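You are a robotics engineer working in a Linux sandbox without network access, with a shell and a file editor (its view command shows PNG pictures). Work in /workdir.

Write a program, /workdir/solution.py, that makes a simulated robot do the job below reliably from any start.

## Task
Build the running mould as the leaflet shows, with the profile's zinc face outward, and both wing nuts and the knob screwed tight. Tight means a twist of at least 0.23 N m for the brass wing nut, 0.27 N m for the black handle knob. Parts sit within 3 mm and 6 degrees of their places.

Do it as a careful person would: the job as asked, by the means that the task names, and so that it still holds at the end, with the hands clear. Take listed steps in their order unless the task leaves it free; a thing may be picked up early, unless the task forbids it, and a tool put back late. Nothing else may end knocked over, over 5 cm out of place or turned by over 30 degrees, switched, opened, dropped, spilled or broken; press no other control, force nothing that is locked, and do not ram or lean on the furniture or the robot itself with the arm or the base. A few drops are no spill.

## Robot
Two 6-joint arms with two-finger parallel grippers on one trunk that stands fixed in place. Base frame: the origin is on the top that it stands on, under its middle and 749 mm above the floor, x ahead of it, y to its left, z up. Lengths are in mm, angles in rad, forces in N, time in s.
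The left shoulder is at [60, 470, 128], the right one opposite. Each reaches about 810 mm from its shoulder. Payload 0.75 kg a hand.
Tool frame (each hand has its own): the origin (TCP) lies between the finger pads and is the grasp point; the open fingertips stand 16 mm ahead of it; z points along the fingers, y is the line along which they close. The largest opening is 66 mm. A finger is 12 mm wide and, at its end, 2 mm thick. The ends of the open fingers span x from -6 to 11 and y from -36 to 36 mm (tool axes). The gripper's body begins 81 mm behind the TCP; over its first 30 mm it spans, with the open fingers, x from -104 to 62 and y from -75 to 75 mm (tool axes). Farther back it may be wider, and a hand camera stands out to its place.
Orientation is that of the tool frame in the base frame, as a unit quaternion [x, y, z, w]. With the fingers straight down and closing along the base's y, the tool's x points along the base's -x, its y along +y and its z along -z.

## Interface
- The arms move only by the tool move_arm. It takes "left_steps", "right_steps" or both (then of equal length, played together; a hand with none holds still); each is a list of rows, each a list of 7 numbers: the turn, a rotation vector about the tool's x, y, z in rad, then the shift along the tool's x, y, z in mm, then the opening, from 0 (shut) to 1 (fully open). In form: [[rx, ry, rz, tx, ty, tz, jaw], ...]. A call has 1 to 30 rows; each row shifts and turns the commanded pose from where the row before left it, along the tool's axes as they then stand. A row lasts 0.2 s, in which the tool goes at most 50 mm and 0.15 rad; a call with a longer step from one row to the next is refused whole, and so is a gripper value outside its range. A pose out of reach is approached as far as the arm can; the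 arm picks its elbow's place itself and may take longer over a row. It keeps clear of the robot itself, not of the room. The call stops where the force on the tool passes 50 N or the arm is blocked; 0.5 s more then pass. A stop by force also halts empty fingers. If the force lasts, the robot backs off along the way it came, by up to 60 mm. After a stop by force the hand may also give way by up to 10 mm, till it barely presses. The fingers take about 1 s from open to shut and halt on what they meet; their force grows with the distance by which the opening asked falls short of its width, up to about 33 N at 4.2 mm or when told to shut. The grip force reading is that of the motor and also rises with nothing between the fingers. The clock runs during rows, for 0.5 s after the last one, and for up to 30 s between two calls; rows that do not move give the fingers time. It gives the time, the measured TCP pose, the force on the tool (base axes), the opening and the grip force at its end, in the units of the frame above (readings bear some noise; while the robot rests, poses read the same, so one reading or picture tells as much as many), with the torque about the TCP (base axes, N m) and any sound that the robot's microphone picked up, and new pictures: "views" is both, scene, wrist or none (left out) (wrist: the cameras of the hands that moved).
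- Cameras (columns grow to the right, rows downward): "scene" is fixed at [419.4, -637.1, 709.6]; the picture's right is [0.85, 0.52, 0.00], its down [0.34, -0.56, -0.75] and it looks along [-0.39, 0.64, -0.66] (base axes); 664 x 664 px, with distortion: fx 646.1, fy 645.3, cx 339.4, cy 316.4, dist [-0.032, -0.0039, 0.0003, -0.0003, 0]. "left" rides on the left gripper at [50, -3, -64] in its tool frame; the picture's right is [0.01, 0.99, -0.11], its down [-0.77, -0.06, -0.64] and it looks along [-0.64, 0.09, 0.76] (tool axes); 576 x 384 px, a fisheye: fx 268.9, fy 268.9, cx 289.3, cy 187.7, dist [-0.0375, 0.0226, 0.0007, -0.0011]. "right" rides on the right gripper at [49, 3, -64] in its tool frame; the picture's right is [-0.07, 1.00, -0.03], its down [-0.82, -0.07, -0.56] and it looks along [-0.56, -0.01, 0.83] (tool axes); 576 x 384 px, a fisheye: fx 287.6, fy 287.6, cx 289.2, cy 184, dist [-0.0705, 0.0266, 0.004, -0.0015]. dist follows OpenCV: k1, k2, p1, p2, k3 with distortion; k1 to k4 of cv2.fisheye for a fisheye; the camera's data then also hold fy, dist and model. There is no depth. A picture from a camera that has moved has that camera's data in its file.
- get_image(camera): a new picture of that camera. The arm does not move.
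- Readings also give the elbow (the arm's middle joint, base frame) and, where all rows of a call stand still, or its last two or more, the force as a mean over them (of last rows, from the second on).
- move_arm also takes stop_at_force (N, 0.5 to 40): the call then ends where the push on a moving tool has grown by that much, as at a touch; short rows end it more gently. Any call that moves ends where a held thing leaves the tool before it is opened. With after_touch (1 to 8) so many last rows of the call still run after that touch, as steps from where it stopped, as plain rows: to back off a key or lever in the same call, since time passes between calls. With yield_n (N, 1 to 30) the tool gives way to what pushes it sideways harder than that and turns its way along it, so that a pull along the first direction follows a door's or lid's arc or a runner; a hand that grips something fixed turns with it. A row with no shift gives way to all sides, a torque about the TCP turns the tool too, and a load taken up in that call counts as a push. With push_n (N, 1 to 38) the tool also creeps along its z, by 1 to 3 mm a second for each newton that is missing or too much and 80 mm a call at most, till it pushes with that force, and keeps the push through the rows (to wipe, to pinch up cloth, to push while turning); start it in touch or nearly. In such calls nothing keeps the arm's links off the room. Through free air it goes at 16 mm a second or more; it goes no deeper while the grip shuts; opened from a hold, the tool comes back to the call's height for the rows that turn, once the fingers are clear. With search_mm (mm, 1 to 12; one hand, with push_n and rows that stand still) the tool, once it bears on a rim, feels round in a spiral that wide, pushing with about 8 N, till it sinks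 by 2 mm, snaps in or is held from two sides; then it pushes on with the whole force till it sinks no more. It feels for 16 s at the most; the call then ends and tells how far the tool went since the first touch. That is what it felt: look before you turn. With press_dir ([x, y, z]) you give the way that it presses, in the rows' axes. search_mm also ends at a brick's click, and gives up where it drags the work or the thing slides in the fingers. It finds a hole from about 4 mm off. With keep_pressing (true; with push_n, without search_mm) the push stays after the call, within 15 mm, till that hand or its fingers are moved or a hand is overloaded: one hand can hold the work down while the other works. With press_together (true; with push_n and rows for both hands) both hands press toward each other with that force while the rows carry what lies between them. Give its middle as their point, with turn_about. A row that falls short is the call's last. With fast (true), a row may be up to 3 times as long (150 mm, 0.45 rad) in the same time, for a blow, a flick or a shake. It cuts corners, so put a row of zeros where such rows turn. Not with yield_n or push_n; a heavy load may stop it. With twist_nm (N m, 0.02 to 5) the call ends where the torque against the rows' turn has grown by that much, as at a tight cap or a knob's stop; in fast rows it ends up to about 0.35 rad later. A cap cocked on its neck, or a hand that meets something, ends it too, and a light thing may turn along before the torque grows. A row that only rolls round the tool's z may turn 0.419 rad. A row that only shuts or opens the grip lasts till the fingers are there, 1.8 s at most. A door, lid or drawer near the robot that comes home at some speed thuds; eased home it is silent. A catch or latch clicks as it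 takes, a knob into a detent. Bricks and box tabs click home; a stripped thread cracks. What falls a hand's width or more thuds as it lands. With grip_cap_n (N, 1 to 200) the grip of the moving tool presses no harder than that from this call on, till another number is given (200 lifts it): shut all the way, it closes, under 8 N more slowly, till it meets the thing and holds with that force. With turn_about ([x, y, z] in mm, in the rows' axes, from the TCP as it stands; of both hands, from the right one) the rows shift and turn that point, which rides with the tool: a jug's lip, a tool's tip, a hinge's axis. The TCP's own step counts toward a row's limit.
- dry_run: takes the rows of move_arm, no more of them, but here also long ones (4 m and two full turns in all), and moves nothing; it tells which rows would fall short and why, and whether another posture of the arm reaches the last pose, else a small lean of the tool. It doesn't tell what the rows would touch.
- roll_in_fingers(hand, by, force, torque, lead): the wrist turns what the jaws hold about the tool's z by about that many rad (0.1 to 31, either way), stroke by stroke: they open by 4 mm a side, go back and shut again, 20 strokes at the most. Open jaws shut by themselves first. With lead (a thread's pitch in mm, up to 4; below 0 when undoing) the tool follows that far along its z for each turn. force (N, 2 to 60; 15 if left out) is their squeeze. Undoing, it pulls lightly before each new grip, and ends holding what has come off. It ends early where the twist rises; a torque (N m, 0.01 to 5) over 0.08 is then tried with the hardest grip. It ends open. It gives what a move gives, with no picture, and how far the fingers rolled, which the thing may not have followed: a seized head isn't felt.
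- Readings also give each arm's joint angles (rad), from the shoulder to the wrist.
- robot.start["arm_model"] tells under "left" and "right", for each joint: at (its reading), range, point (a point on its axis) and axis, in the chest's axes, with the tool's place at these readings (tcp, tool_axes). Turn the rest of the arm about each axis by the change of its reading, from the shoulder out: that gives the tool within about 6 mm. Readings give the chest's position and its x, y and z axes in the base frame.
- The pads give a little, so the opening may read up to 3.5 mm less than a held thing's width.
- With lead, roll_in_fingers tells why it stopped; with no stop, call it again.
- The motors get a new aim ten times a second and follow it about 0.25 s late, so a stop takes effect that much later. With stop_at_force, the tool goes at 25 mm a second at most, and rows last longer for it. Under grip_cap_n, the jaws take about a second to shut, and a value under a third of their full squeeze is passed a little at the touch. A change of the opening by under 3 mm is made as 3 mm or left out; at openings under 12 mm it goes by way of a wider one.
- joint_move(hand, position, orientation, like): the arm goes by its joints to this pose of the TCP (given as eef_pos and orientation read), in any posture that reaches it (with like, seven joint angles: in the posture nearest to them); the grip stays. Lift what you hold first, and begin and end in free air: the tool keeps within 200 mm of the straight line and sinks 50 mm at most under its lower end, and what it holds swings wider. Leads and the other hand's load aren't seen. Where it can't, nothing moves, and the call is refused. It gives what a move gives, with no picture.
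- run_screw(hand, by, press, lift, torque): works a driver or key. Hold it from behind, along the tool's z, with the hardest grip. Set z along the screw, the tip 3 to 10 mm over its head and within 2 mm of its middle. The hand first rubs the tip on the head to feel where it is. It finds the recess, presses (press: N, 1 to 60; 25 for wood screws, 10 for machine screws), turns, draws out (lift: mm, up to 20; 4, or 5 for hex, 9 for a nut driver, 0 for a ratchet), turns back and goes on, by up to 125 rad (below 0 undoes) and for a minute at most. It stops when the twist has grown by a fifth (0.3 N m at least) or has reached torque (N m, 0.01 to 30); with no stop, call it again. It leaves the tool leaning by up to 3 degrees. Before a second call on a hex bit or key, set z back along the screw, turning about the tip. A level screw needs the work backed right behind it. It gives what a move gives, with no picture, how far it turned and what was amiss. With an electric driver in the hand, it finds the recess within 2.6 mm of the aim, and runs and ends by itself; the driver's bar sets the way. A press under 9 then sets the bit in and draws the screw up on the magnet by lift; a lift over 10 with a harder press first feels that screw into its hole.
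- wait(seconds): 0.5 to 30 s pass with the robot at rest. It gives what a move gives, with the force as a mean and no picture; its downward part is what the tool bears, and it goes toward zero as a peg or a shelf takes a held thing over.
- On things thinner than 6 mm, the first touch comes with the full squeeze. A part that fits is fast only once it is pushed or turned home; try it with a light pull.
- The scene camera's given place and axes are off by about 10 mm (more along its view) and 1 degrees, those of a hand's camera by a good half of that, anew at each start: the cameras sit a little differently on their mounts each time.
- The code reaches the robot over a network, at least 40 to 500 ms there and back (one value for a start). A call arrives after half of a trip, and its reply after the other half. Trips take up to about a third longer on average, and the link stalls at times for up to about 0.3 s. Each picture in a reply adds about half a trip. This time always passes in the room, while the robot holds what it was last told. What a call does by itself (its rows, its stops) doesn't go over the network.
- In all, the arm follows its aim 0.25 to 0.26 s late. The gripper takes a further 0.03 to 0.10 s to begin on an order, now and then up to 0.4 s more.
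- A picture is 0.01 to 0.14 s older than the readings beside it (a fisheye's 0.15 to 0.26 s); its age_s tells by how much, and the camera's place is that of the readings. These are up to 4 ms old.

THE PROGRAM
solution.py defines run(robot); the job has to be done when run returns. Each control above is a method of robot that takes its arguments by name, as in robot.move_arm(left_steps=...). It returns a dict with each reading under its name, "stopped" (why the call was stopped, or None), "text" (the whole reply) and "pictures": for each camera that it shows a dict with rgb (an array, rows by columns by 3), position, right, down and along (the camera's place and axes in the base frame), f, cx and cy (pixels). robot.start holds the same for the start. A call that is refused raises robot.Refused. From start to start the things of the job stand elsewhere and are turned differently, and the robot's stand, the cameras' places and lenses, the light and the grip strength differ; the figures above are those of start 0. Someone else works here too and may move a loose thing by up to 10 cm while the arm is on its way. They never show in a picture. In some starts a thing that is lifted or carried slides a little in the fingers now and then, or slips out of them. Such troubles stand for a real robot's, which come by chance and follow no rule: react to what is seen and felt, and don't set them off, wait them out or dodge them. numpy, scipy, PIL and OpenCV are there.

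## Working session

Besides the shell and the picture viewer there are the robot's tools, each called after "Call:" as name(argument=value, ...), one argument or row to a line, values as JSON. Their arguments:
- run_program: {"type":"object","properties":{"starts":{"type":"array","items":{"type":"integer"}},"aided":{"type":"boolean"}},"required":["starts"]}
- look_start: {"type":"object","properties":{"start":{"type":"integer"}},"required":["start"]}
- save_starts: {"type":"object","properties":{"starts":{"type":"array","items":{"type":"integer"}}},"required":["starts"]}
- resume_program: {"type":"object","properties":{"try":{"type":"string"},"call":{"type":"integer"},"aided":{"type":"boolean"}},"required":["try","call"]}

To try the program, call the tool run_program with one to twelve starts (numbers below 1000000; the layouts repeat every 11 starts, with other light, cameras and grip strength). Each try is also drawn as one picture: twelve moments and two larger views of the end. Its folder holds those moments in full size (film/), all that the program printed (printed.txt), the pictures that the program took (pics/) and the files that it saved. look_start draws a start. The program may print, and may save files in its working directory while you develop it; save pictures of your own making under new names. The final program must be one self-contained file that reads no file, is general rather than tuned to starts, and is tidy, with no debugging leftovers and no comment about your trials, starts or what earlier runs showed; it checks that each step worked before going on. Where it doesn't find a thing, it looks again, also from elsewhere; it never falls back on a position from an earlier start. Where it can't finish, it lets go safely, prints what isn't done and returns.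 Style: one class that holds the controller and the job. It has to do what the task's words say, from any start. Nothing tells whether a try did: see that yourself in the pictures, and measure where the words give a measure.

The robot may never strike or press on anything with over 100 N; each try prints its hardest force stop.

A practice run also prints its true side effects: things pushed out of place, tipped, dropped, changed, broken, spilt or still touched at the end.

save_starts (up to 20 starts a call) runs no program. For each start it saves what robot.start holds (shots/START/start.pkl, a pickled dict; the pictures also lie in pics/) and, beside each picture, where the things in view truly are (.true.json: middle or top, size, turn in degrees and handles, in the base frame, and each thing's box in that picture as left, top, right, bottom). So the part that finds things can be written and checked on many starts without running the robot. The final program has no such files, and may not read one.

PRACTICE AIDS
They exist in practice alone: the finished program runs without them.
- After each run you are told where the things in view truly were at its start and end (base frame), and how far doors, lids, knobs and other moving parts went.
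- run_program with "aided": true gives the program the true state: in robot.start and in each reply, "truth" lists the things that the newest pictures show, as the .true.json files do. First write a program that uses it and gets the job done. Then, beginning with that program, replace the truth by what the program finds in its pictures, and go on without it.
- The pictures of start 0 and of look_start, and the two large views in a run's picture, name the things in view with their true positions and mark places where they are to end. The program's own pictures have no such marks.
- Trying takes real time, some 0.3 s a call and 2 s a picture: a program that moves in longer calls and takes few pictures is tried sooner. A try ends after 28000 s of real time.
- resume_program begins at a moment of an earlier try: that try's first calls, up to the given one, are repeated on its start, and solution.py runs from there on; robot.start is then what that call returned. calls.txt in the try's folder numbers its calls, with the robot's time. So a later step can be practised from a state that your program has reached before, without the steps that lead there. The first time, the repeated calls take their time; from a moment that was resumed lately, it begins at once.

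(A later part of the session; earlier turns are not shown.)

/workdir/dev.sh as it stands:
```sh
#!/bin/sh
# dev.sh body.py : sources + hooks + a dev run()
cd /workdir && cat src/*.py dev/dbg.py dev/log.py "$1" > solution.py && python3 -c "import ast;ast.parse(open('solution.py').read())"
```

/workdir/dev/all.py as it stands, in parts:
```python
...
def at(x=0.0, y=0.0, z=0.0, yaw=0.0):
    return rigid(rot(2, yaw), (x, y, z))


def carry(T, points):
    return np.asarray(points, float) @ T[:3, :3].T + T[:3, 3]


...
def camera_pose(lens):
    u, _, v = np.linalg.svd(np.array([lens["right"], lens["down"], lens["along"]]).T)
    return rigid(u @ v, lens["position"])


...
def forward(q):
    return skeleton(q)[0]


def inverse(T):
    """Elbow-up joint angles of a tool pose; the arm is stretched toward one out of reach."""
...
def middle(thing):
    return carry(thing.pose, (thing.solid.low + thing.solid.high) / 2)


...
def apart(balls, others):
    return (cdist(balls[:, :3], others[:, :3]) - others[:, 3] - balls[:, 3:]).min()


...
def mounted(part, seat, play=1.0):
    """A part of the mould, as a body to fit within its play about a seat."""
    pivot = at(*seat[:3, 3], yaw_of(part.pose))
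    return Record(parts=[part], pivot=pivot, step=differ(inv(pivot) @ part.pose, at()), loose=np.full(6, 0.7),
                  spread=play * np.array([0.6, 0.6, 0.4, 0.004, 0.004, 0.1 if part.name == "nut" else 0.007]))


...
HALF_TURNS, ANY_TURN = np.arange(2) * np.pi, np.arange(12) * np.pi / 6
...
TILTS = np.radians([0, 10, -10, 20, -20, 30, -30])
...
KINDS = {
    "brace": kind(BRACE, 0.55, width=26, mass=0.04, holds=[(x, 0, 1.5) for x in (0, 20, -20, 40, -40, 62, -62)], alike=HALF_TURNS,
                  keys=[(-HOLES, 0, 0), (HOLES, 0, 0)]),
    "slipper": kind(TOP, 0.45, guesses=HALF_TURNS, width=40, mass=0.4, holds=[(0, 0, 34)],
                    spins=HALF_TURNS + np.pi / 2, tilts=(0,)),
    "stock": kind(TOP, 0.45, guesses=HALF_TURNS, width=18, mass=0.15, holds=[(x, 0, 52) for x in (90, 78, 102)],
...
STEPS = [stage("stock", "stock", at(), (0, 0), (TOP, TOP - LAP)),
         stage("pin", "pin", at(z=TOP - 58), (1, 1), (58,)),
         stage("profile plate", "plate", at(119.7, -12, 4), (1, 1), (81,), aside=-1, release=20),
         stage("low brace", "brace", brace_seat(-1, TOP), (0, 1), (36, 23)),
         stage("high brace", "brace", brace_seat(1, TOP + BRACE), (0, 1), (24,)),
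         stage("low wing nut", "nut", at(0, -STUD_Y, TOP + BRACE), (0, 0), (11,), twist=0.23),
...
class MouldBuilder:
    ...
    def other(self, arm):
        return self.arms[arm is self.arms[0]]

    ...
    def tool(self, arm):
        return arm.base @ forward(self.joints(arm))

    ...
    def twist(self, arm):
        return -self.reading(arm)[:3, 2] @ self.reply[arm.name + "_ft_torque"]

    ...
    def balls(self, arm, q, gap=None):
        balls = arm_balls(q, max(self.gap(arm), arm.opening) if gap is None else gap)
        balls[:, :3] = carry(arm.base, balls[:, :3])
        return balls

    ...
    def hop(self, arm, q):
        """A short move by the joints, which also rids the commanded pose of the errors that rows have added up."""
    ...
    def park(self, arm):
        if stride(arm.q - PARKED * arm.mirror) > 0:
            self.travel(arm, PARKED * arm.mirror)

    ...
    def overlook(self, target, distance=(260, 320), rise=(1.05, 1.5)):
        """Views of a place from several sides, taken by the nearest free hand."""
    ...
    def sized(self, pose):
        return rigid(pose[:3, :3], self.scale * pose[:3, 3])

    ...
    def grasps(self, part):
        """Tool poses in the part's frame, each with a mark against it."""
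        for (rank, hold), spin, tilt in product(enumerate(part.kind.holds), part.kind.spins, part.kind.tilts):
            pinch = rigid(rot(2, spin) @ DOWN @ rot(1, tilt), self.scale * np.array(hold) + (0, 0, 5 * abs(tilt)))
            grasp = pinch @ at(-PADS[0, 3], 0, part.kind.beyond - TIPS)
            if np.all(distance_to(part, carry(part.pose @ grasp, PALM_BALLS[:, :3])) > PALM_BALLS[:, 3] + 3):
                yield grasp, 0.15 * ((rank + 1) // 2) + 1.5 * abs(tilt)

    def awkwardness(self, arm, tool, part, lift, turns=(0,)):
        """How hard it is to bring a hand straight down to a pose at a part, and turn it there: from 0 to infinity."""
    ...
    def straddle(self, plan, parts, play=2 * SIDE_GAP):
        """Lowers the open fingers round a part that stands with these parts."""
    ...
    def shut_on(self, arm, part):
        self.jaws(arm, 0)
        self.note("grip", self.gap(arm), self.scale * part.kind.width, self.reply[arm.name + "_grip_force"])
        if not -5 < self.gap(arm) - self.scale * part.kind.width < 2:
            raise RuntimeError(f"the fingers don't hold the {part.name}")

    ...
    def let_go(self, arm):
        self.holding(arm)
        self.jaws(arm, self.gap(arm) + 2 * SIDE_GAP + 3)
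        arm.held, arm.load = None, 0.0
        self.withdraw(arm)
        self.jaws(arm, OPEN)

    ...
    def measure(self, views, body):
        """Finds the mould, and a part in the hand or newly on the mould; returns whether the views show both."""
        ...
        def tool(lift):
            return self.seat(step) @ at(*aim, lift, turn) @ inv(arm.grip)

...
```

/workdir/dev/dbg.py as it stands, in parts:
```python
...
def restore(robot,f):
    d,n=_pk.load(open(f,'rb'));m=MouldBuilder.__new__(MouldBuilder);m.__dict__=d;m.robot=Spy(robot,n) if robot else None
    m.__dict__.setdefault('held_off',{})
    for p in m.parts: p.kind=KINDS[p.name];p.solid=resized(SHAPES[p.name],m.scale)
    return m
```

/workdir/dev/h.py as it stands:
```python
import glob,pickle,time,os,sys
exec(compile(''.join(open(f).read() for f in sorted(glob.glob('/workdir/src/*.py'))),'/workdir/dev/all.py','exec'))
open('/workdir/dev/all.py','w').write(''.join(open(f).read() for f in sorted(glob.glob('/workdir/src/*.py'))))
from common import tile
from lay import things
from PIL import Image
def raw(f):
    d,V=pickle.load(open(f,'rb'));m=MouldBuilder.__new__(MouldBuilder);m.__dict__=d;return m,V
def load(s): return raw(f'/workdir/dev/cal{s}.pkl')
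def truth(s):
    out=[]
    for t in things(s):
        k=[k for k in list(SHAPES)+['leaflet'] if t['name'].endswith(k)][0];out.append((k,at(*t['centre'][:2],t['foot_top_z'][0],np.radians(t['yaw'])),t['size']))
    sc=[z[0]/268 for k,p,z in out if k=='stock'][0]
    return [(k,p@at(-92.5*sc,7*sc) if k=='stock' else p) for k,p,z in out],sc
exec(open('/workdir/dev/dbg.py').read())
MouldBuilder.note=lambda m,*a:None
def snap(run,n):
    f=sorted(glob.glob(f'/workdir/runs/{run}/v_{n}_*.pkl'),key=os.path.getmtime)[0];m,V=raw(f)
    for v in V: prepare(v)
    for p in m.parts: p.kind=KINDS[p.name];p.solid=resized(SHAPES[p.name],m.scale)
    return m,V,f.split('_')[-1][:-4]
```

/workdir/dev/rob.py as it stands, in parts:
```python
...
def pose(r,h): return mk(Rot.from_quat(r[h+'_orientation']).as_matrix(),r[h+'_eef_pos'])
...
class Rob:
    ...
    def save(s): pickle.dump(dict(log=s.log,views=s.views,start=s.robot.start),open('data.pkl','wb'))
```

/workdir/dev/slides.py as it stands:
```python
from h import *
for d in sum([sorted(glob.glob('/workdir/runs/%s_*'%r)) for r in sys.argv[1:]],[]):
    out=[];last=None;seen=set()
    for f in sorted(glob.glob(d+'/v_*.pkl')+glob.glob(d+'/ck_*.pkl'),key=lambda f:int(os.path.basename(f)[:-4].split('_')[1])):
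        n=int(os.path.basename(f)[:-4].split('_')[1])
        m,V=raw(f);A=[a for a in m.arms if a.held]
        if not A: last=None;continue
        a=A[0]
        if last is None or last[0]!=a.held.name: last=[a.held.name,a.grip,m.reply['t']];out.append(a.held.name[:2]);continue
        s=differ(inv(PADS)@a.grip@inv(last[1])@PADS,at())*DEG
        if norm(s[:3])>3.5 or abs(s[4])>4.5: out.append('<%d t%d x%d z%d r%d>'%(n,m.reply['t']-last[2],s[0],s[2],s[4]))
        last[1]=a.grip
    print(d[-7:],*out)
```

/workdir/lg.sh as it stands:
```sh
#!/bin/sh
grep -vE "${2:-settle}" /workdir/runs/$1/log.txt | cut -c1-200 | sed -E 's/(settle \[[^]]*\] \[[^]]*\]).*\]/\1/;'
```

```bash
cd /workdir/dev; python3 slides.py 026 029 2>&1 | tail -40; cd ..; grep -H "left the tool" runs/026_*/log.txt runs/029_*/log.txt runs/031_*/log.txt | cut -c1-110 | head -60
```

```text
start11 nu sl st pi <373 t18 x-1 z1 r6> <379 t23 x1 z0 r-5> <392 t42 x0 z0 r13> pl br
start12 nu sl st <246 t19 x-2 z-2 r0> <258 t29 x3 z1 r-1> pi pl br br nu nu kn
start13 sl <149 t5 x1 z5 r9>
start14 sl st pi pl br br <662 t21 x2 z-2 r0> nu nu kn
start15 sl st pi pl br br nu nu kn
start16 sl st pi pl
start17 sl st <291 t53 x0 z5 r0> pi pl br
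start18 sl st pi <306 t17 x0 z0 r5> <312 t21 x1 z0 r-5> pl br br nu nu kn
start19 sl st <335 t40 x0 z10 r0> pi <423 t45 x0 z0 r4> pl br br nu nu kn
start20 sl st
start21
start22 nu sl st pi pl br br nu
start23 sl st pi pl br br nu nu kn
start24 sl st pi <327 t15 x-1 z1 r6> <337 t23 x1 z0 r-6> pl br <488 t23 x0 z1 r-4> br <585 t36 x0 z6 r-1> nu nu kn
start25 sl st <251 t22 x-1 z0 r-19> st pi pl
start26 sl st pi pl <454 t23 x-2 z-6 r-3> <466 t35 x3 z7 r3> br br <649 t29 x1 z0 r-4> nu nu kn
start27 sl st pi pl br br <576 t23 x0 z0 r-8> nu nu kn
start28 nu sl st pi <439 t41 x-1 z0 r10> pl br
start29 sl st pi <289 t0 x0 z0 r7> <330 t67 x0 z0 r-6> pl br br nu nu kn
start30 sl sl st pi <576 t63 x0 z0 r4> pl <704 t18 x0 z0 r-5> <712 t25 x0 z1 r5> br br <901 t33 x0 z0 r-5> nu nu kn <1446 t60 x0 z-4 r0> kn
start31 sl st <245 t38 x0 z17 r0> pi pl br br nu nu kn <1035 t43 x1 z-6 r5>
start32 sl st pi <317 t18 x-2 z3 r9> <327 t29 x1 z-2 r-7> pl br br nu nu kn
runs/026_start12/log.txt:   ! 358 move_arm stopped in row 8 (left hand): the held thing left the tool; the com
runs/026_start12/log.txt:   ! 391 move_arm stopped in row 8 (left hand): the held thing left the tool; the com
runs/029_start25/log.txt:   ! 565 move_arm stopped in row 12 (left hand): the held thing left the tool; the co
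runs/029_start30/log.txt:   ! 324 move_arm stopped in row 6 (right hand): the held thing left the tool; the co
runs/029_start30/log.txt:   ! 605 move_arm stopped in row 7 (left hand): the held thing left the tool; the com
runs/031_start33/log.txt:   ! 579 move_arm stopped in row 1 (left hand): the held thing left the tool; the com
runs/031_start34/log.txt:   ! 479 joint_move stopped (left hand): the held thing left the tool; the commanded 
runs/031_start35/log.txt:   ! 370 move_arm stopped in row 8 (right hand): the held thing left the tool; the co
runs/031_start38/log.txt:   ! 595 move_arm stopped in row 1 (right hand): the held thing left the tool; the co
```

View /workdir/runs/031_start34/film.png

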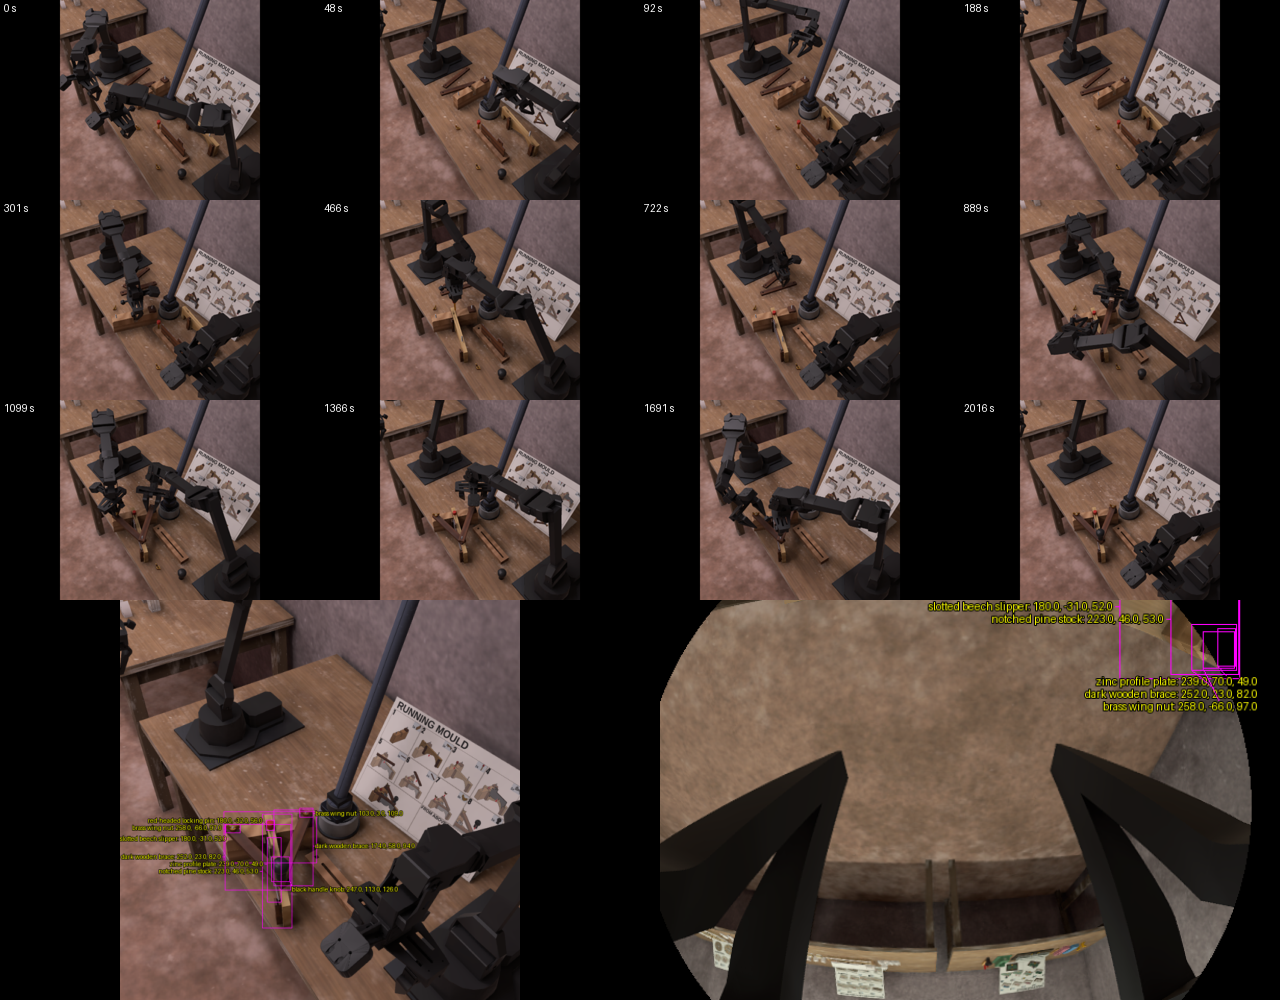

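```bash
cd /workdir; ls runs/031_start34 | grep -v '^v_\|^ck_'; ls runs/031_start34/film; ls runs/031_start34/pics | head -8; ls runs/031_start34/pics | tail -8; tail -3 runs/031_start34/calls.txt | cut -c1-300; ls shots | head -30
```

```text
calls.txt
err.txt
film
film.png
log.txt
pics
printed.txt
solution.py
00_0s.png
01_48s.png
02_92s.png
03_188s.png
04_301s.png
05_466s.png
06_722s.png
07_889s.png
08_1099s.png
09_1366s.png
10_1691s.png
11_2016s.png
000_left.json
000_left.png
000_right.json
000_right.png
000_scene.json
000_scene.png
013_left.json
013_left.png
967_left.json
967_left.png
975_left.json
975_left.png
979_left.json
979_left.png
996_left.json
996_left.png
1291 2010.1 s joint_move
1292 2014.7 s move_arm
1293 2015.5 s joint_move
0
1
10
11
12
13
14
15
16
17
18
19
2
3
4
5
6
7
8
9
```

```bash
cd /workdir/dev; cat leaf.py; cat > leaf2.py <<'E'
from h import *
import json
tiles=[]
for d in sys.argv[1:]:
    D='/workdir/runs/'+d
    m=restore(None,sorted(glob.glob(D+'/ck_*.pkl'),key=os.path.getmtime)[0])
    P=m.fixtures[2].pose
    u,v=np.meshgrid(np.arange(-240,240,.75),np.arange(335,-5,-.75))
    G=carry(P,np.dstack([u,0*u,v]))
    j=json.load(open(D+'/pics/000_scene.json'));im=np.array(Image.open(D+'/pics/000_scene.png').convert('RGB'))
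    T=camera_pose(j);L=carry(inv(T),G);px=np.dstack([j['cx']+j['f']*L[...,0]/L[...,2],j['cy']+j['f']*L[...,1]/L[...,2]])
    t=cv2.remap(im,px.astype(np.float32),None,cv2.INTER_CUBIC);t=(t*(235/np.percentile(t,90))).clip(0,255).astype(np.uint8)
    cv2.putText(t,d,(5,20),0,.6,(255,255,0),2);tiles.append(t)
while len(tiles)%3: tiles.append(0*tiles[0])
Image.fromarray(np.vstack([np.hstack(tiles[i:i+3]) for i in range(0,len(tiles),3)])).save('a.png')
E
python3 leaf2.py 031_start33 031_start34 031_start36 031_start38 031_start39 031_start40 031_start41 031_start42 029_start23
```

```text
from det import *
from common import start,proj
ims=[]
for s in range(11):
    m,V=ready(s);t=time.time();F=leaflet_foot(V,m.bench);print(s,carry(F,(0,94,0)).round(),round(np.degrees(yaw_of(F))),'%.1f'%(time.time()-t))
    u,w=np.meshgrid(np.arange(-240,240,2.),np.arange(340,-20,-2.));G=carry(F@LEAFLET_LEAN,np.dstack([u,0*u,w]))
    v=max(V,key=lambda v:sample(v.mask,pixels_of(v,G)).sum());o=sample(v.lens['rgb'],pixels_of(v,G));o=(255*(o/200).clip(0,1)**.8).astype(np.uint8);cv2.rectangle(o,(17,11),(222,170),(0,255,255));ims.append(o)
tile(ims,4,'a.png')
```

View /workdir/dev/a.png

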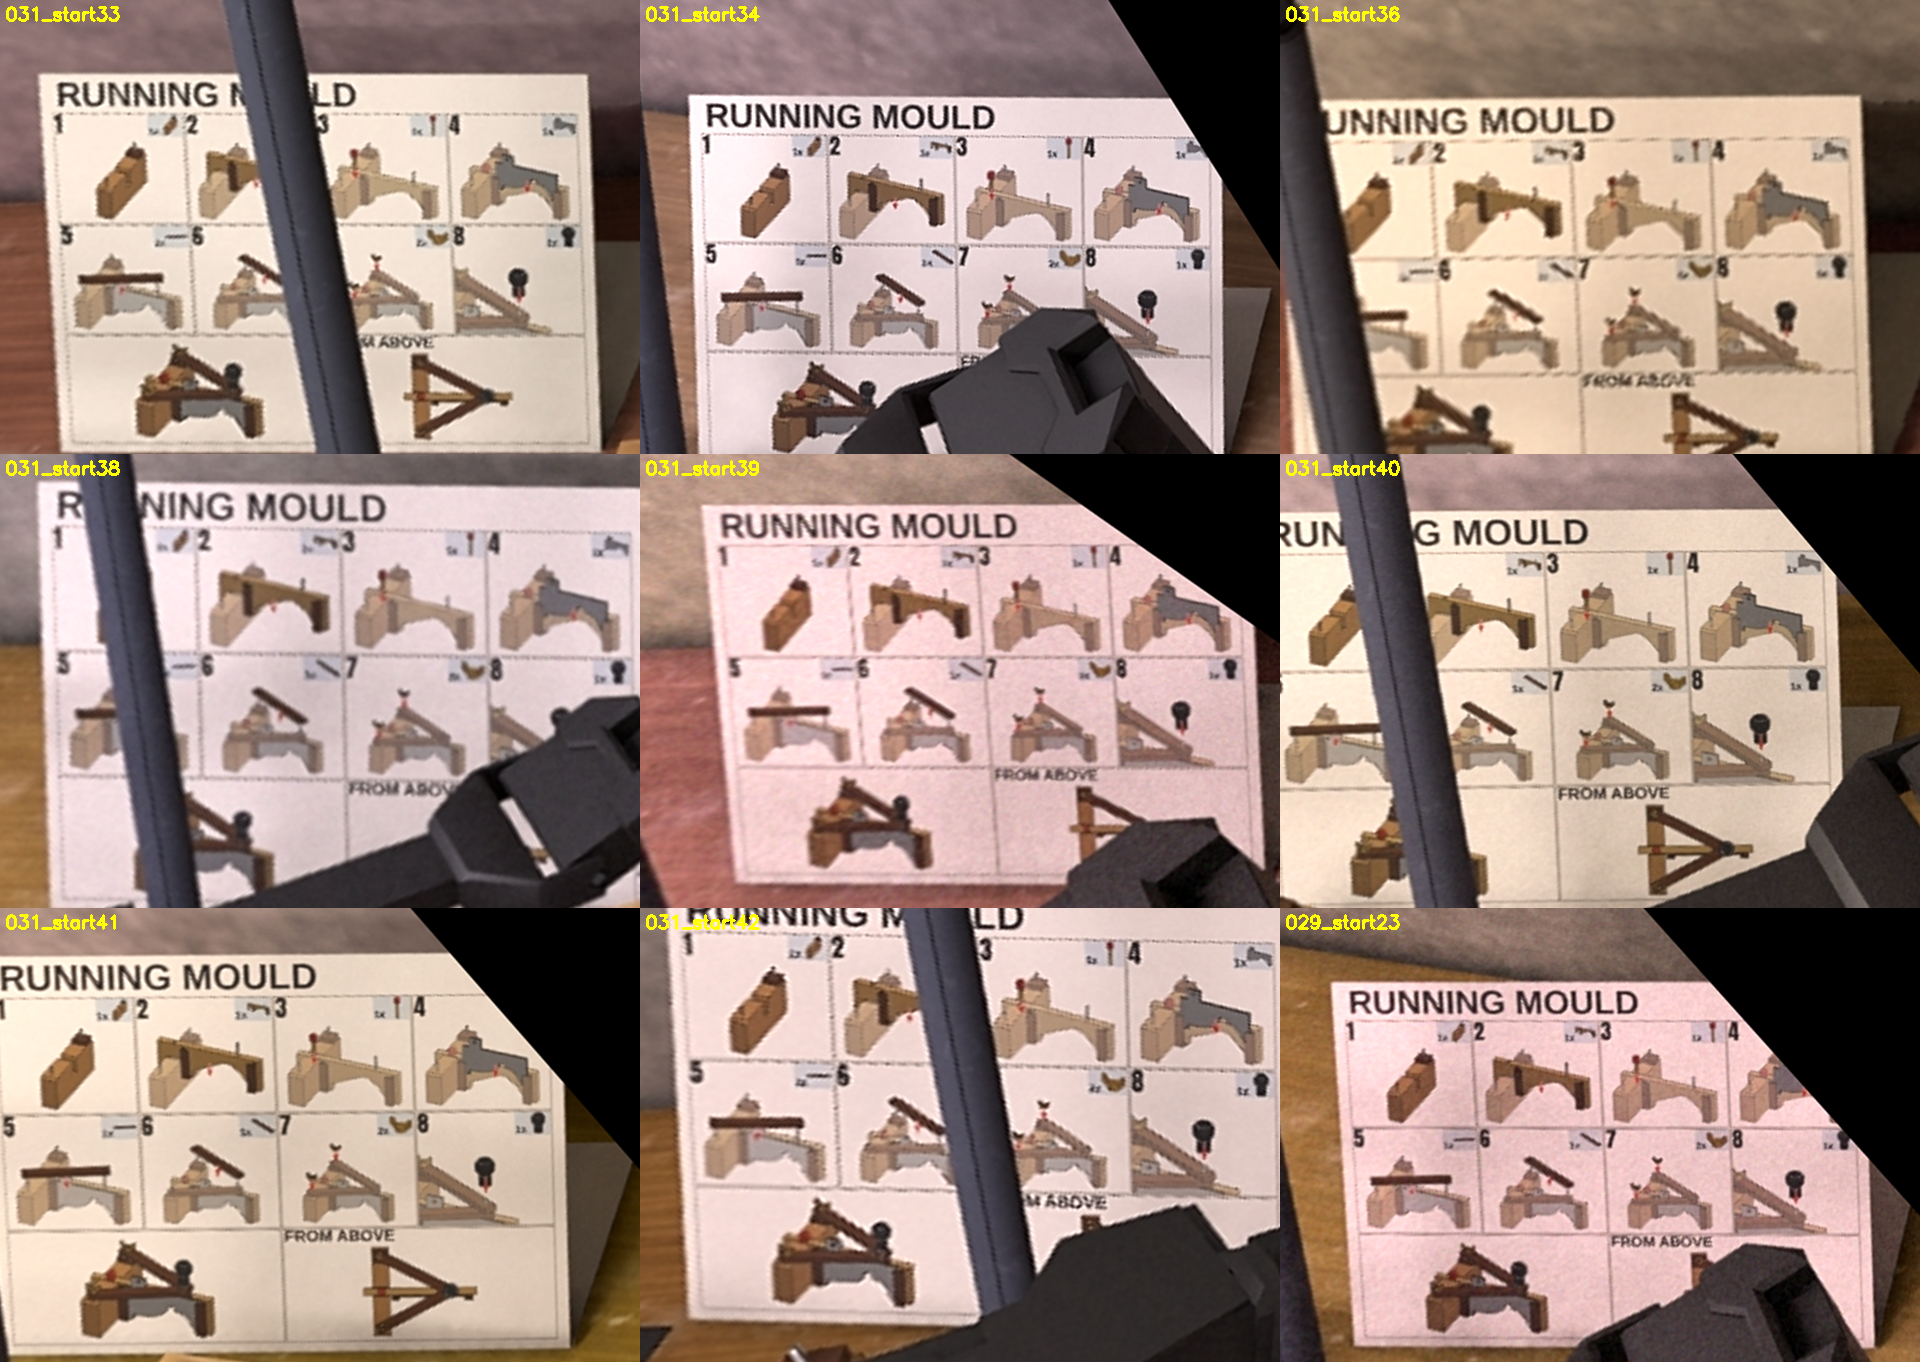

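```bash
cd /workdir/dev; cat > chk.py <<'E'
"""stdin: start, slipper xyz yaw, stock xyz yaw, plate xyz yaw, pin xyz, brace xyz yaw x2, nut xyz x2, knob xyz"""
from h import *
for line in sys.stdin:
    v=list(map(float,line.replace(',',' ').split()));s=int(v[0]);sc=truth(s%11)[1];v=v[1:];P=[]
    for n in (4,4,4,3,4,4,3,3,3): P.append(np.array(v[:n]));v=v[n:]
    sl,st,pl,pin,b1,b2,n1,n2,kn=P
    if b1[2]>b2[2]: b1,b2=b2,b1
    if n1[2]>n2[2]: n1,n2=n2,n1
    d=n2-n1;yaw=np.degrees(np.arctan2(d[1],d[0]))-90;yaw=sl[3]+np.clip((yaw-sl[3]+180)%360-180,-.5,.5)
    T=at(*sl[:3],np.radians(yaw))@at(z=-60*sc);out=[]
    for nm,p,ideal,a in (('st',st,(92.5,-7,60.5),0),('pl',pl,(119.7,-12,57.5),0),('pin',pin,(0,0,63.85),0),('b1',b1,(82.5,-44,91),28.07),('b2',b2,(82.5,44,103),-28.07),('n1',n1,(0,-88,106.5),0),('n2',n2,(0,88,118.5),0),('kn',kn,(165,0,136.5),0)):
        o=carry(inv(T),p[:3])-sc*np.array(ideal);w=360 if nm in('st','pl') else 180
        out.append('%s %.1f'%(nm,norm(o))+('(%.1f,%.1f,%.1f)'%tuple(o) if norm(o)>1.8 else '')+('/%.0f°'%((p[3]-yaw-a+w/2)%w-w/2) if len(p)>3 else ''))
    print(s,*out)
E
python3 chk.py <<'E'
33 194 -73 54 70 234 15 54 69 249 41 51 69 193 -73 58 267 -7 86 98 181 24 99 -138 107 -41 115 281 -105 103 254 89 134
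34 180 -31 52 66 223 46 53 65 239 70 49 65 180 -32 56 252 23 82 -86 174 58 94 -143 258 -66 97 103 3 109 247 113 126
35 305 -26 58 160 220 10 58 161 196 25 55 161 305 -26 62 242 42 89 -171 212 -42 101 133 335 58 105 276 -109 117 149 27 135
36 182 -63 56 58 237 9 57 57 256 31 53 57 182 -62 60 264 -18 87 85 189 28 99 -151 109 -17 114 255 -108 102 270 73 131
37 206 30 54 -126 149 -37 54 -126 130 -56 51 -126 206 29 58 126 -8 83 82 192 -58 94 27 273 -20 109 139 79 98 114 -97 126
38 242 -30 52 -163 158 -49 52 -164 131 -51 49 -164 242 -30 55 157 -13 81 -135 180 -91 92 169 266 -109 106 218 48 95 95 -74 123
39 179 -61 57 68 221 24 57 68 237 50 54 68 179 -61 61 253 2 89 97 169 34 101 -140 95 -27 117 264 -95 105 242 97 136
40 242 -30 55 148 167 25 55 148 147 44 52 148 242 -30 59 195 51 86 -4 148 -25 98 -60 195 -104 114 289 45 101 101 58 132
41 185 -57 54 66 226 21 55 66 242 45 52 66 185 -57 58 256 0 84 94 178 32 96 38 263 -91 99 107 -23 111 249 88 128
42 185 23 58 -132 120 -42 59 -130 98 -60 55 -130 185 23 62 164 -68 101 22 99 -10 89 -102 250 -35 116 120 82 104 79 -101 134
43 197 44 59 -89 191 -48 60 -90 187 -76 56 -90 197 44 63 242 -38 102 63 154 -39 90 118 285 45 118 109 43 106 198 -121 136
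E
```

```text
33 st 1.1/-1° pl 0.5/-1° pin 1.0 b1 0.9/0° b2 0.7/0° n1 0.1 n2 0.6 kn 1.1
34 st 2.0(-1.6,-1.2,0.5)/-1° pl 1.5/-1° pin 1.0 b1 1.7/-0° b2 1.3/-1° n1 0.5 n2 1.0 kn 2.7(-0.7,-2.6,0.1)
35 st 1.9(-1.0,1.5,-0.5)/0° pl 1.0/0° pin 0.1 b1 1.6/0° b2 2.0(-0.8,1.8,-0.3)/1° n1 0.6 n2 0.8 kn 2.6(-1.5,2.1,-0.1)
36 st 1.9(-0.6,-1.7,0.5)/-1° pl 2.0(1.4,-1.3,-0.5)/-1° pin 1.0 b1 2.7(0.6,-2.6,0.6)/-1° b2 1.3/-1° n1 0.8 n2 0.7 kn 2.7(0.0,-2.7,-0.1)
37 st 0.9/0° pl 2.0(1.3,1.3,-0.6)/0° pin 1.1 b1 0.4/0° b2 1.4/2° n1 0.4 n2 0.7 kn 1.8(1.0,1.5,-0.2)
38 st 0.6/-1° pl 1.5/-1° pin 0.6 b1 0.7/-0° b2 0.9/0° n1 0.6 n2 0.8 kn 1.1
39 st 1.2/-0° pl 1.0/-0° pin 0.0 b1 0.9/1° b2 1.2/-0° n1 0.6 n2 0.6 kn 0.7
40 st 0.7/0° pl 0.6/0° pin 0.1 b1 0.8/0° b2 1.9(-0.6,1.8,-0.2)/0° n1 0.7 n2 0.8 kn 1.0
41 st 1.6/-0° pl 0.7/-0° pin 0.3 b1 0.9/-1° b2 1.2/-0° n1 0.1 n2 0.5 kn 1.2
42 st 2.2(0.3,2.1,0.5)/2° pl 3.2(1.5,2.7,-0.5)/2° pin 0.2 b1 1.8/2° b2 1.8(0.1,1.8,0.5)/2° n1 0.9 n2 0.4 kn 4.2(-0.1,4.2,0.4)
43 st 0.8/-1° pl 0.8/-1° pin 0.1 b1 0.1/-1° b2 0.1/0° n1 0.5 n2 0.5 kn 1.0
```

```bash
cd /workdir/dev; cat > skew.py <<'E'
from h import *
import re
for d in sum([sorted(glob.glob('/workdir/runs/%s_*'%r)) for r in sys.argv[1:]],[]):
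    out=[]
    for l in open(d+'/log.txt'):
        k=re.match(r'\s*(\d+) == checkpoint (.*) t ',l)
        if k and 'inserted' not in k[2] and 'mishap' not in k[2]:
            m,_=raw(d+'/ck_%s.pkl'%k[1])
            if len(m.mould)>1:
                o=carry(inv(m.mould[0].pose)@m.mould[1].pose,(165*m.scale,0,0))
                out.append('%s %.1f'%({'before screw':'|'}.get(k[2],''.join(w[0] for w in k[2].split())),o[1]))
        if ' screwing ' in l: out.append('['+l.split()[2][0]+']')
    print(d[-7:],*out)
E
python3 skew.py 031
```

```text
start33 s -0.2 p 0.2 pp 0.3 lb 1.1 hb 1.0 | 1.7 [r] lwn 2.6 | 1.4 [r] hwn 1.4 | 1.6 [l] k 1.3
start34 s -0.4 p -0.6 pp -0.5 lb 0.9 hb 0.5 | 2.4 [r] lwn 0.8 | -1.1 [r] hwn -1.6 | -1.2 [l] k -1.2
start35 s 0.4 p 1.4 pp 0.7 lb 0.7 hb 0.5 | 2.7 [l] lwn 3.3 | 2.0 [r] hwn 2.6 | 1.5 [r] k 2.3
start36 s -0.4 p 0.2 pp 0.0 lb -0.7 hb -0.6 | -1.8 [r] lwn -3.0 | -4.4 [r] hwn -3.5 | -3.6 [l] k -3.3
start37 s -0.6 p -1.2 pp -1.7 lb -2.0 hb -1.7 | -2.4 [l] lwn -0.8 | 0.0 [l] hwn 0.9 | 0.3 [r] k 0.9
start38 s -1.0 p -0.9 pp -1.0 lb -2.0 hb -0.5 | -1.3 [r] lwn -0.9 | -2.6 [r] hwn -1.3 | -1.1 [r] k -1.8
start39 s -0.4 p -1.1 pp -2.7 lb 0.9 hb 1.5 | 2.8 [r] lwn 2.3 | 1.5 [r] hwn 1.1 | -0.1 [l] k 0.4
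start40 s -1.4 p -1.4 pp -1.0 lb -1.8 hb -1.2 | -0.8 [l] lwn -0.6 | 1.6 [r] hwn 1.8 | 2.0 [l] k 0.9
start41 s -0.5 p -1.1 pp -2.0 lb -2.3 hb -1.1 | -0.8 [r] lwn 0.9 | 0.2 [r] hwn 0.6 | 0.6 [l] k -0.2
start42 s 0.6 p 1.4 pp 1.2 lb 1.9 hb 1.9 | 0.7 [l] lwn 3.4 | 3.6 [r] hwn 4.4 | 4.3 [r] k 4.1
start43 s -1.1 p -1.9 pp -2.3 lb -2.9 hb -2.4 | -1.7 [r] lwn 0.3 | 0.8 [l] hwn -0.3 | -1.7 [r] k -0.2
```

```bash
cd /workdir; grep checkpoint runs/031_start42/log.txt | tail -4; cat > dev/r2.py <<'E'
KNOB_SIDES = Record(**{**vars(KINDS["knob"]), "spins": HALF_TURNS})
def square_up(self, knob):
    for attempt in range(4):
        ok=self.measure(self.overlook(middle(self.mould[1]), (200, 260)), mounted(knob, knob.pose))
        true = self.mould[0].pose @ self.sized(STEPS[-1].seat)
        skew = carry(inv(true), knob.pose[:3, 3])[1]
        self.note('skew',ok,float(skew),carry(inv(self.mould[0].pose)@self.mould[1].pose,(165*self.scale,0,0)))
        for t in self.robot.truth: self.note('T',t['name'],t['centre'],t['yaw'],{k:x for k,x in t.items() if k not in('name','centre','yaw','size','box','foot_top_z')} if attempt==0 and 'knob' in t['name'] else '')
        if abs(skew) < 1.0: return
        knob.pose, knob.kind = true @ at(y=skew), KNOB_SIDES
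        plan = self.plan(knob, [true])
        plan.grasp = at(y=-skew) @ plan.grasp
        self.park(self.other(plan.arm))
        self.straddle(plan, self.mould + [knob])
        self.shut_on(plan.arm, knob)
        self.let_go(plan.arm)
        knob.pose = true @ at(y=skew/2)
def run(robot):
    import glob
    m=restore(robot,'/workdir/runs/031_start42/ck_1111.pkl');m.errand=None
    try:
        square_up(m,m.mould.pop())
    except Exception:
        import traceback;t=traceback.format_exc();print(t.splitlines()[-1]);open('err.txt','w').write(t)
E
./dev.sh dev/r2.py; ls runs/031_start42/ck_11*
```

```text
  905 == checkpoint high wing nut t 1489.30 cpu 138
  973 == checkpoint inserted knob t 1579.40 cpu 144
  980 == checkpoint before screw t 1589.50 cpu 145
  1111 == checkpoint knob t 1857.00 cpu 149
runs/031_start42/ck_1111.pkl
```

Call:
resume_program(
  try="031_start42",
  call=1111,
  aided=true,
)

```text
start 42: the program ran to its end; ended at 2125 s after 162 calls; force stops 0; side effects: none; picture: runs/032_start42/film.png
truly, at the start (base frame, mm): slotted beech slipper middle [38.0, -144.0, 58.0], turned 103.0 degrees; notched pine stock middle [-65.0, 192.0, 59.0], turned 94.0 degrees; zinc profile plate middle [52.0, 234.0, 55.0], turned -110.0 degrees; red-headed locking pin middle [15.0, 132.0, 40.0], turned -169.0 degrees; dark wooden brace middle [94.0, -247.0, 5.0], turned -168.0 degrees; dark wooden brace middle [104.0, -304.0, 5.0], turned -177.0 degrees; brass wing nut middle [185.0, 125.0, 8.0], turned 75.0 degrees; brass wing nut middle [207.0, 219.0, 8.0], turned 127.0 degrees; black handle knob middle [161.0, 377.0, 26.0], turned 91.0 degrees; slotted wooden block middle [47.0, 220.0, 11.0], turned 70.0 degrees
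truly, at the end (base frame, mm): slotted beech slipper middle [182.0, 26.0, 58.0], turned -135.0 degrees; notched pine stock middle [115.0, -36.0, 59.0], turned -133.0 degrees; zinc profile plate middle [91.0, -53.0, 55.0], turned -133.0 degrees; red-headed locking pin middle [182.0, 26.0, 62.0], turned 58.0 degrees; dark wooden brace middle [157.0, -64.0, 101.0], turned 19.0 degrees; dark wooden brace middle [95.0, -3.0, 89.0], turned -105.0 degrees; brass wing nut middle [244.0, -35.0, 116.0], turned 80.0 degrees; brass wing nut middle [120.0, 88.0, 104.0], turned -100.0 degrees; black handle knob middle [70.0, -93.0, 134.0], turned 147.0 degrees; leaflet middle [-252.0, -120.0, 142.0], turned 87.0 degrees; slotted wooden block middle [49.0, 220.0, 11.0], turned 70.0 degrees
```

```bash
cd /workdir; ./lg.sh 032_start42 'settle|follow|lower|TRUE|T (dark|red|zinc|slotted wooden|leaf)' | head -60
```

```text
  1133 skew True 4.04 [163.3 3.7 -0.0]
  1133 T slotted beech slipper [185.0, 23.0, 58.0] -132.00 
  1133 T notched pine stock [120.0, -42.0, 59.0] -130.00 
  1133 T brass wing nut [250.0, -35.0, 116.0] 82.00 
  1133 T brass wing nut [120.0, 82.0, 104.0] -98.00 
  1133 T black handle knob [79.0, -101.0, 134.0] 150.00 {'tilt': 0}
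  1152 grip 34.70 37.55 32.70
  1172 skew True 3.89 [163.3 3.6 -0.1]
  1172 T slotted beech slipper [184.0, 24.0, 58.0] -133.00 
  1172 T notched pine stock [119.0, -40.0, 59.0] -131.00 
  1172 T brass wing nut [248.0, -35.0, 116.0] 82.00 
  1172 T brass wing nut [120.0, 83.0, 104.0] -98.00 
  1172 T black handle knob [76.0, -99.0, 134.0] 149.00 
  1191 grip 34.70 37.55 32.40
  1211 skew True 3.88 [163.5 3.8 0.2]
  1211 T slotted beech slipper [183.0, 25.0, 58.0] -133.00 
  1211 T notched pine stock [117.0, -38.0, 59.0] -132.00 
  1211 T brass wing nut [247.0, -35.0, 116.0] 81.00 
  1211 T brass wing nut [120.0, 85.0, 104.0] -99.00 
  1211 T black handle knob [74.0, -97.0, 134.0] 148.00 
  1230 grip 34.40 37.55 33.00
  1251 skew True 3.79 [163.7 3.7 0.4]
  1251 T slotted beech slipper [183.0, 26.0, 58.0] -134.00 
  1251 T notched pine stock [116.0, -37.0, 59.0] -133.00 
  1251 T brass wing nut [245.0, -35.0, 116.0] 80.00 
  1251 T brass wing nut [120.0, 86.0, 104.0] -100.00 
  1251 T black handle knob [72.0, -95.0, 134.0] 148.00 
  1270 grip 34.70 37.55 32.70
```

```bash
cd /workdir; cat > dev/r2.py <<'E'
KNOB_SIDES = Record(**{**vars(KINDS["knob"]), "spins": HALF_TURNS})
SLIPPER_SIDES = Record(**{**vars(KINDS["slipper"]), "holds": [(0,y,66) for y in (40,-40)], "tilts":TILTS})
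def skew_of(self,knob):
    ok=self.measure(self.overlook(middle(self.mould[1]), (200, 260)), mounted(knob, knob.pose))
    true = self.mould[0].pose @ self.sized(STEPS[-1].seat)
    skew = carry(inv(true), knob.pose[:3, 3])[1]
    self.note('skew',ok,float(skew),carry(inv(self.mould[0].pose)@self.mould[1].pose,(165*self.scale,0,0)))
    return true,skew
def square_up(self, knob):
    slipper=self.mould[0]
    for extra in (0,4,9):
        true,skew=skew_of(self,knob)
        if abs(skew) < 1.0: return
        knob.pose, knob.kind, slipper.kind = true @ at(y=skew), KNOB_SIDES, SLIPPER_SIDES
        best=[]
        for arm in self.arms:
            helper=self.other(arm)
            for (g,a),(h,b) in product(self.grasps(knob),self.grasps(slipper)):
                c=a+b+self.awkwardness(arm,knob.pose@g,knob,40)+self.awkwardness(helper,slipper.pose@h,slipper,45)
                if c<99:
                    room=apart(self.balls(arm,inverse(inv(arm.base)@knob.pose@g),66),self.balls(helper,inverse(inv(helper.base)@slipper.pose@h),66))
                    if room>15: best.append((c+2*np.exp(-room/12),Record(arm=arm,part=knob,grasp=at(y=-skew)@g),Record(arm=helper,part=slipper,grasp=h)))
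        c,plan,hold=min(best,key=first);self.note('plan',float(c),len(best))
        arm=plan.arm
        self.park(arm)
        self.straddle(hold, self.mould + [knob]);self.shut_on(hold.arm,slipper)
        self.straddle(plan, self.mould + [knob])
        F=lambda a:true[:3,:3].T@np.array(self.reply[a.name+'_ft_force'])
        self.note('F0',F(arm),F(hold.arm),self.twist(hold.arm))
        self.shut_on(plan.arm, knob)
        self.note('F1',F(arm),F(hold.arm),self.twist(hold.arm),carry(inv(true),self.tool(arm)[:3,3]))
        T=forward(arm.q)
        for k in range(extra):
            self.hop(arm,inverse(at(*-np.sign(skew)*(k+1)*true[:3,1])@T))
            self.note('F',k,F(arm),F(hold.arm),self.twist(hold.arm),carry(inv(true),self.tool(arm)[:3,3]))
        self.hop(arm,inverse(T))
        self.let_go(plan.arm);self.let_go(hold.arm)
        knob.pose = true @ at(y=skew*.8)
    skew_of(self,knob)
def run(robot):
    import glob
    m=restore(robot,'/workdir/runs/031_start42/ck_1111.pkl');m.errand=None
    try:
        square_up(m,m.mould.pop())
    except Exception:
        import traceback;t=traceback.format_exc();print(t.splitlines()[-1]);open('err.txt','w').write(t)
E
./dev.sh dev/r2.py
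```

```text
(no output)
```

Call:
resume_program(
  try="031_start42",
  call=1111,
  aided=true,
)

```text
start 42: the program ran to its end; ended at 2286 s after 252 calls; force stops 0; side effects: none; picture: runs/033_start42/film.png
truly, at the start (base frame, mm): slotted beech slipper middle [38.0, -144.0, 58.0], turned 103.0 degrees; notched pine stock middle [-65.0, 192.0, 59.0], turned 94.0 degrees; zinc profile plate middle [52.0, 234.0, 55.0], turned -110.0 degrees; red-headed locking pin middle [15.0, 132.0, 40.0], turned -169.0 degrees; dark wooden brace middle [94.0, -247.0, 5.0], turned -168.0 degrees; dark wooden brace middle [104.0, -304.0, 5.0], turned -177.0 degrees; brass wing nut middle [185.0, 125.0, 8.0], turned 75.0 degrees; brass wing nut middle [207.0, 219.0, 8.0], turned 127.0 degrees; black handle knob middle [161.0, 377.0, 26.0], turned 91.0 degrees; slotted wooden block middle [47.0, 220.0, 11.0], turned 70.0 degrees
truly, at the end (base frame, mm): slotted beech slipper middle [182.0, 28.0, 58.0], turned -133.0 degrees; notched pine stock middle [117.0, -36.0, 59.0], turned -132.0 degrees; zinc profile plate middle [94.0, -54.0, 55.0], turned -132.0 degrees; red-headed locking pin middle [182.0, 27.0, 62.0], turned 60.0 degrees; dark wooden brace middle [160.0, -63.0, 101.0], turned 21.0 degrees; dark wooden brace middle [96.0, -4.0, 89.0], turned -103.0 degrees; brass wing nut middle [246.0, -32.0, 116.0], turned 82.0 degrees; brass wing nut middle [119.0, 87.0, 104.0], turned -98.0 degrees; black handle knob middle [74.0, -95.0, 134.0], turned 149.0 degrees; leaflet middle [-252.0, -120.0, 142.0], turned 87.0 degrees; slotted wooden block middle [49.0, 220.0, 11.0], turned 70.0 degrees
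```

```bash
cd /workdir; ./lg.sh 033_start42 'settle|follow|lower|TRUE' | head -60; cat runs/033_start42/err.txt
```

```text
  1133 skew True 4.03 [163.3 3.8 -0.0]
  1133 plan 0.35 91
  1158 grip 39.40 39.52 32.80
  1177 F0 [-1.9 -0.9 3.9] [0.9 1.1 5.6] -0.07
  1178 grip 34.70 37.55 32.60
  1178 F1 [2.3 3.1 2.1] [1.0 1.9 4.8] -0.22 [2.1 0.9 42.7]
  1206 skew True 3.83 [163.4 3.7 0.1]
  1206 plan 0.34 91
  1231 grip 39.40 39.52 32.40
  1250 F0 [-0.7 -1.2 4.3] [3.2 3.6 7.1] 0.00
  1251 grip 34.70 37.55 33.40
  1251 F1 [0.5 2.2 3.6] [0.7 2.6 7.2] -0.14 [3.0 0.3 42.3]
  1252 F 0 [1.9 3.3 3.6] [0.6 2.7 6.9] -0.12 [3.0 0.3 42.3]
  1253 F 1 [3.3 5.3 2.8] [1.2 3.0 7.1] -0.13 [3.0 0.3 42.4]
  1254 F 2 [5.4 8.2 2.5] [1.1 2.4 6.7] -0.19 [3.1 0.2 42.4]
  1255 F 3 [6.1 9.9 1.6] [0.7 1.9 7.1] -0.17 [3.1 0.2 42.3]
  1282 skew True 3.78 [163.4 3.5 0.1]
  1282 plan 0.35 91
  1307 grip 39.40 39.52 32.40
  1326 F0 [-1.6 -1.5 3.6] [0.4 0.9 6.4] 0.00
  1327 grip 34.70 37.55 33.60
  1327 F1 [-2.7 -0.9 5.6] [1.6 1.6 6.8] -0.13 [2.8 0.4 42.2]
  1328 F 0 [-0.8 0.3 6.2] [0.1 1.4 6.3] -0.13 [2.8 0.4 42.2]
  1329 F 1 [0.0 1.6 5.8] [0.7 0.5 6.3] -0.11 [2.8 0.4 42.2]
  1330 F 2 [3.9 5.0 1.6] [0.5 2.5 7.2] -0.11 [2.9 0.4 42.3]
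  1331 F 3 [6.1 8.1 1.5] [0.9 2.1 6.7] -0.14 [2.9 0.4 42.3]
  1332 F 4 [6.4 9.9 2.5] [0.9 1.1 6.4] -0.14 [2.9 0.4 42.3]
  1333 F 5 [8.1 11.2 4.0] [0.2 1.8 6.3] -0.11 [2.8 0.3 42.2]
  1334 F 6 [7.7 11.9 1.8] [0.0 2.2 5.9] -0.13 [2.8 0.3 42.2]
  1335 F 7 [8.0 11.6 2.5] [0.8 1.6 6.3] -0.15 [2.8 0.2 42.2]
  1336 F 8 [8.3 12.9 3.1] [0.9 1.7 6.6] -0.13 [2.8 0.2 42.2]
  1363 skew True 4.26 [163.2 3.8 -0.2]cat: runs/033_start42/err.txt: No such file or directory
```

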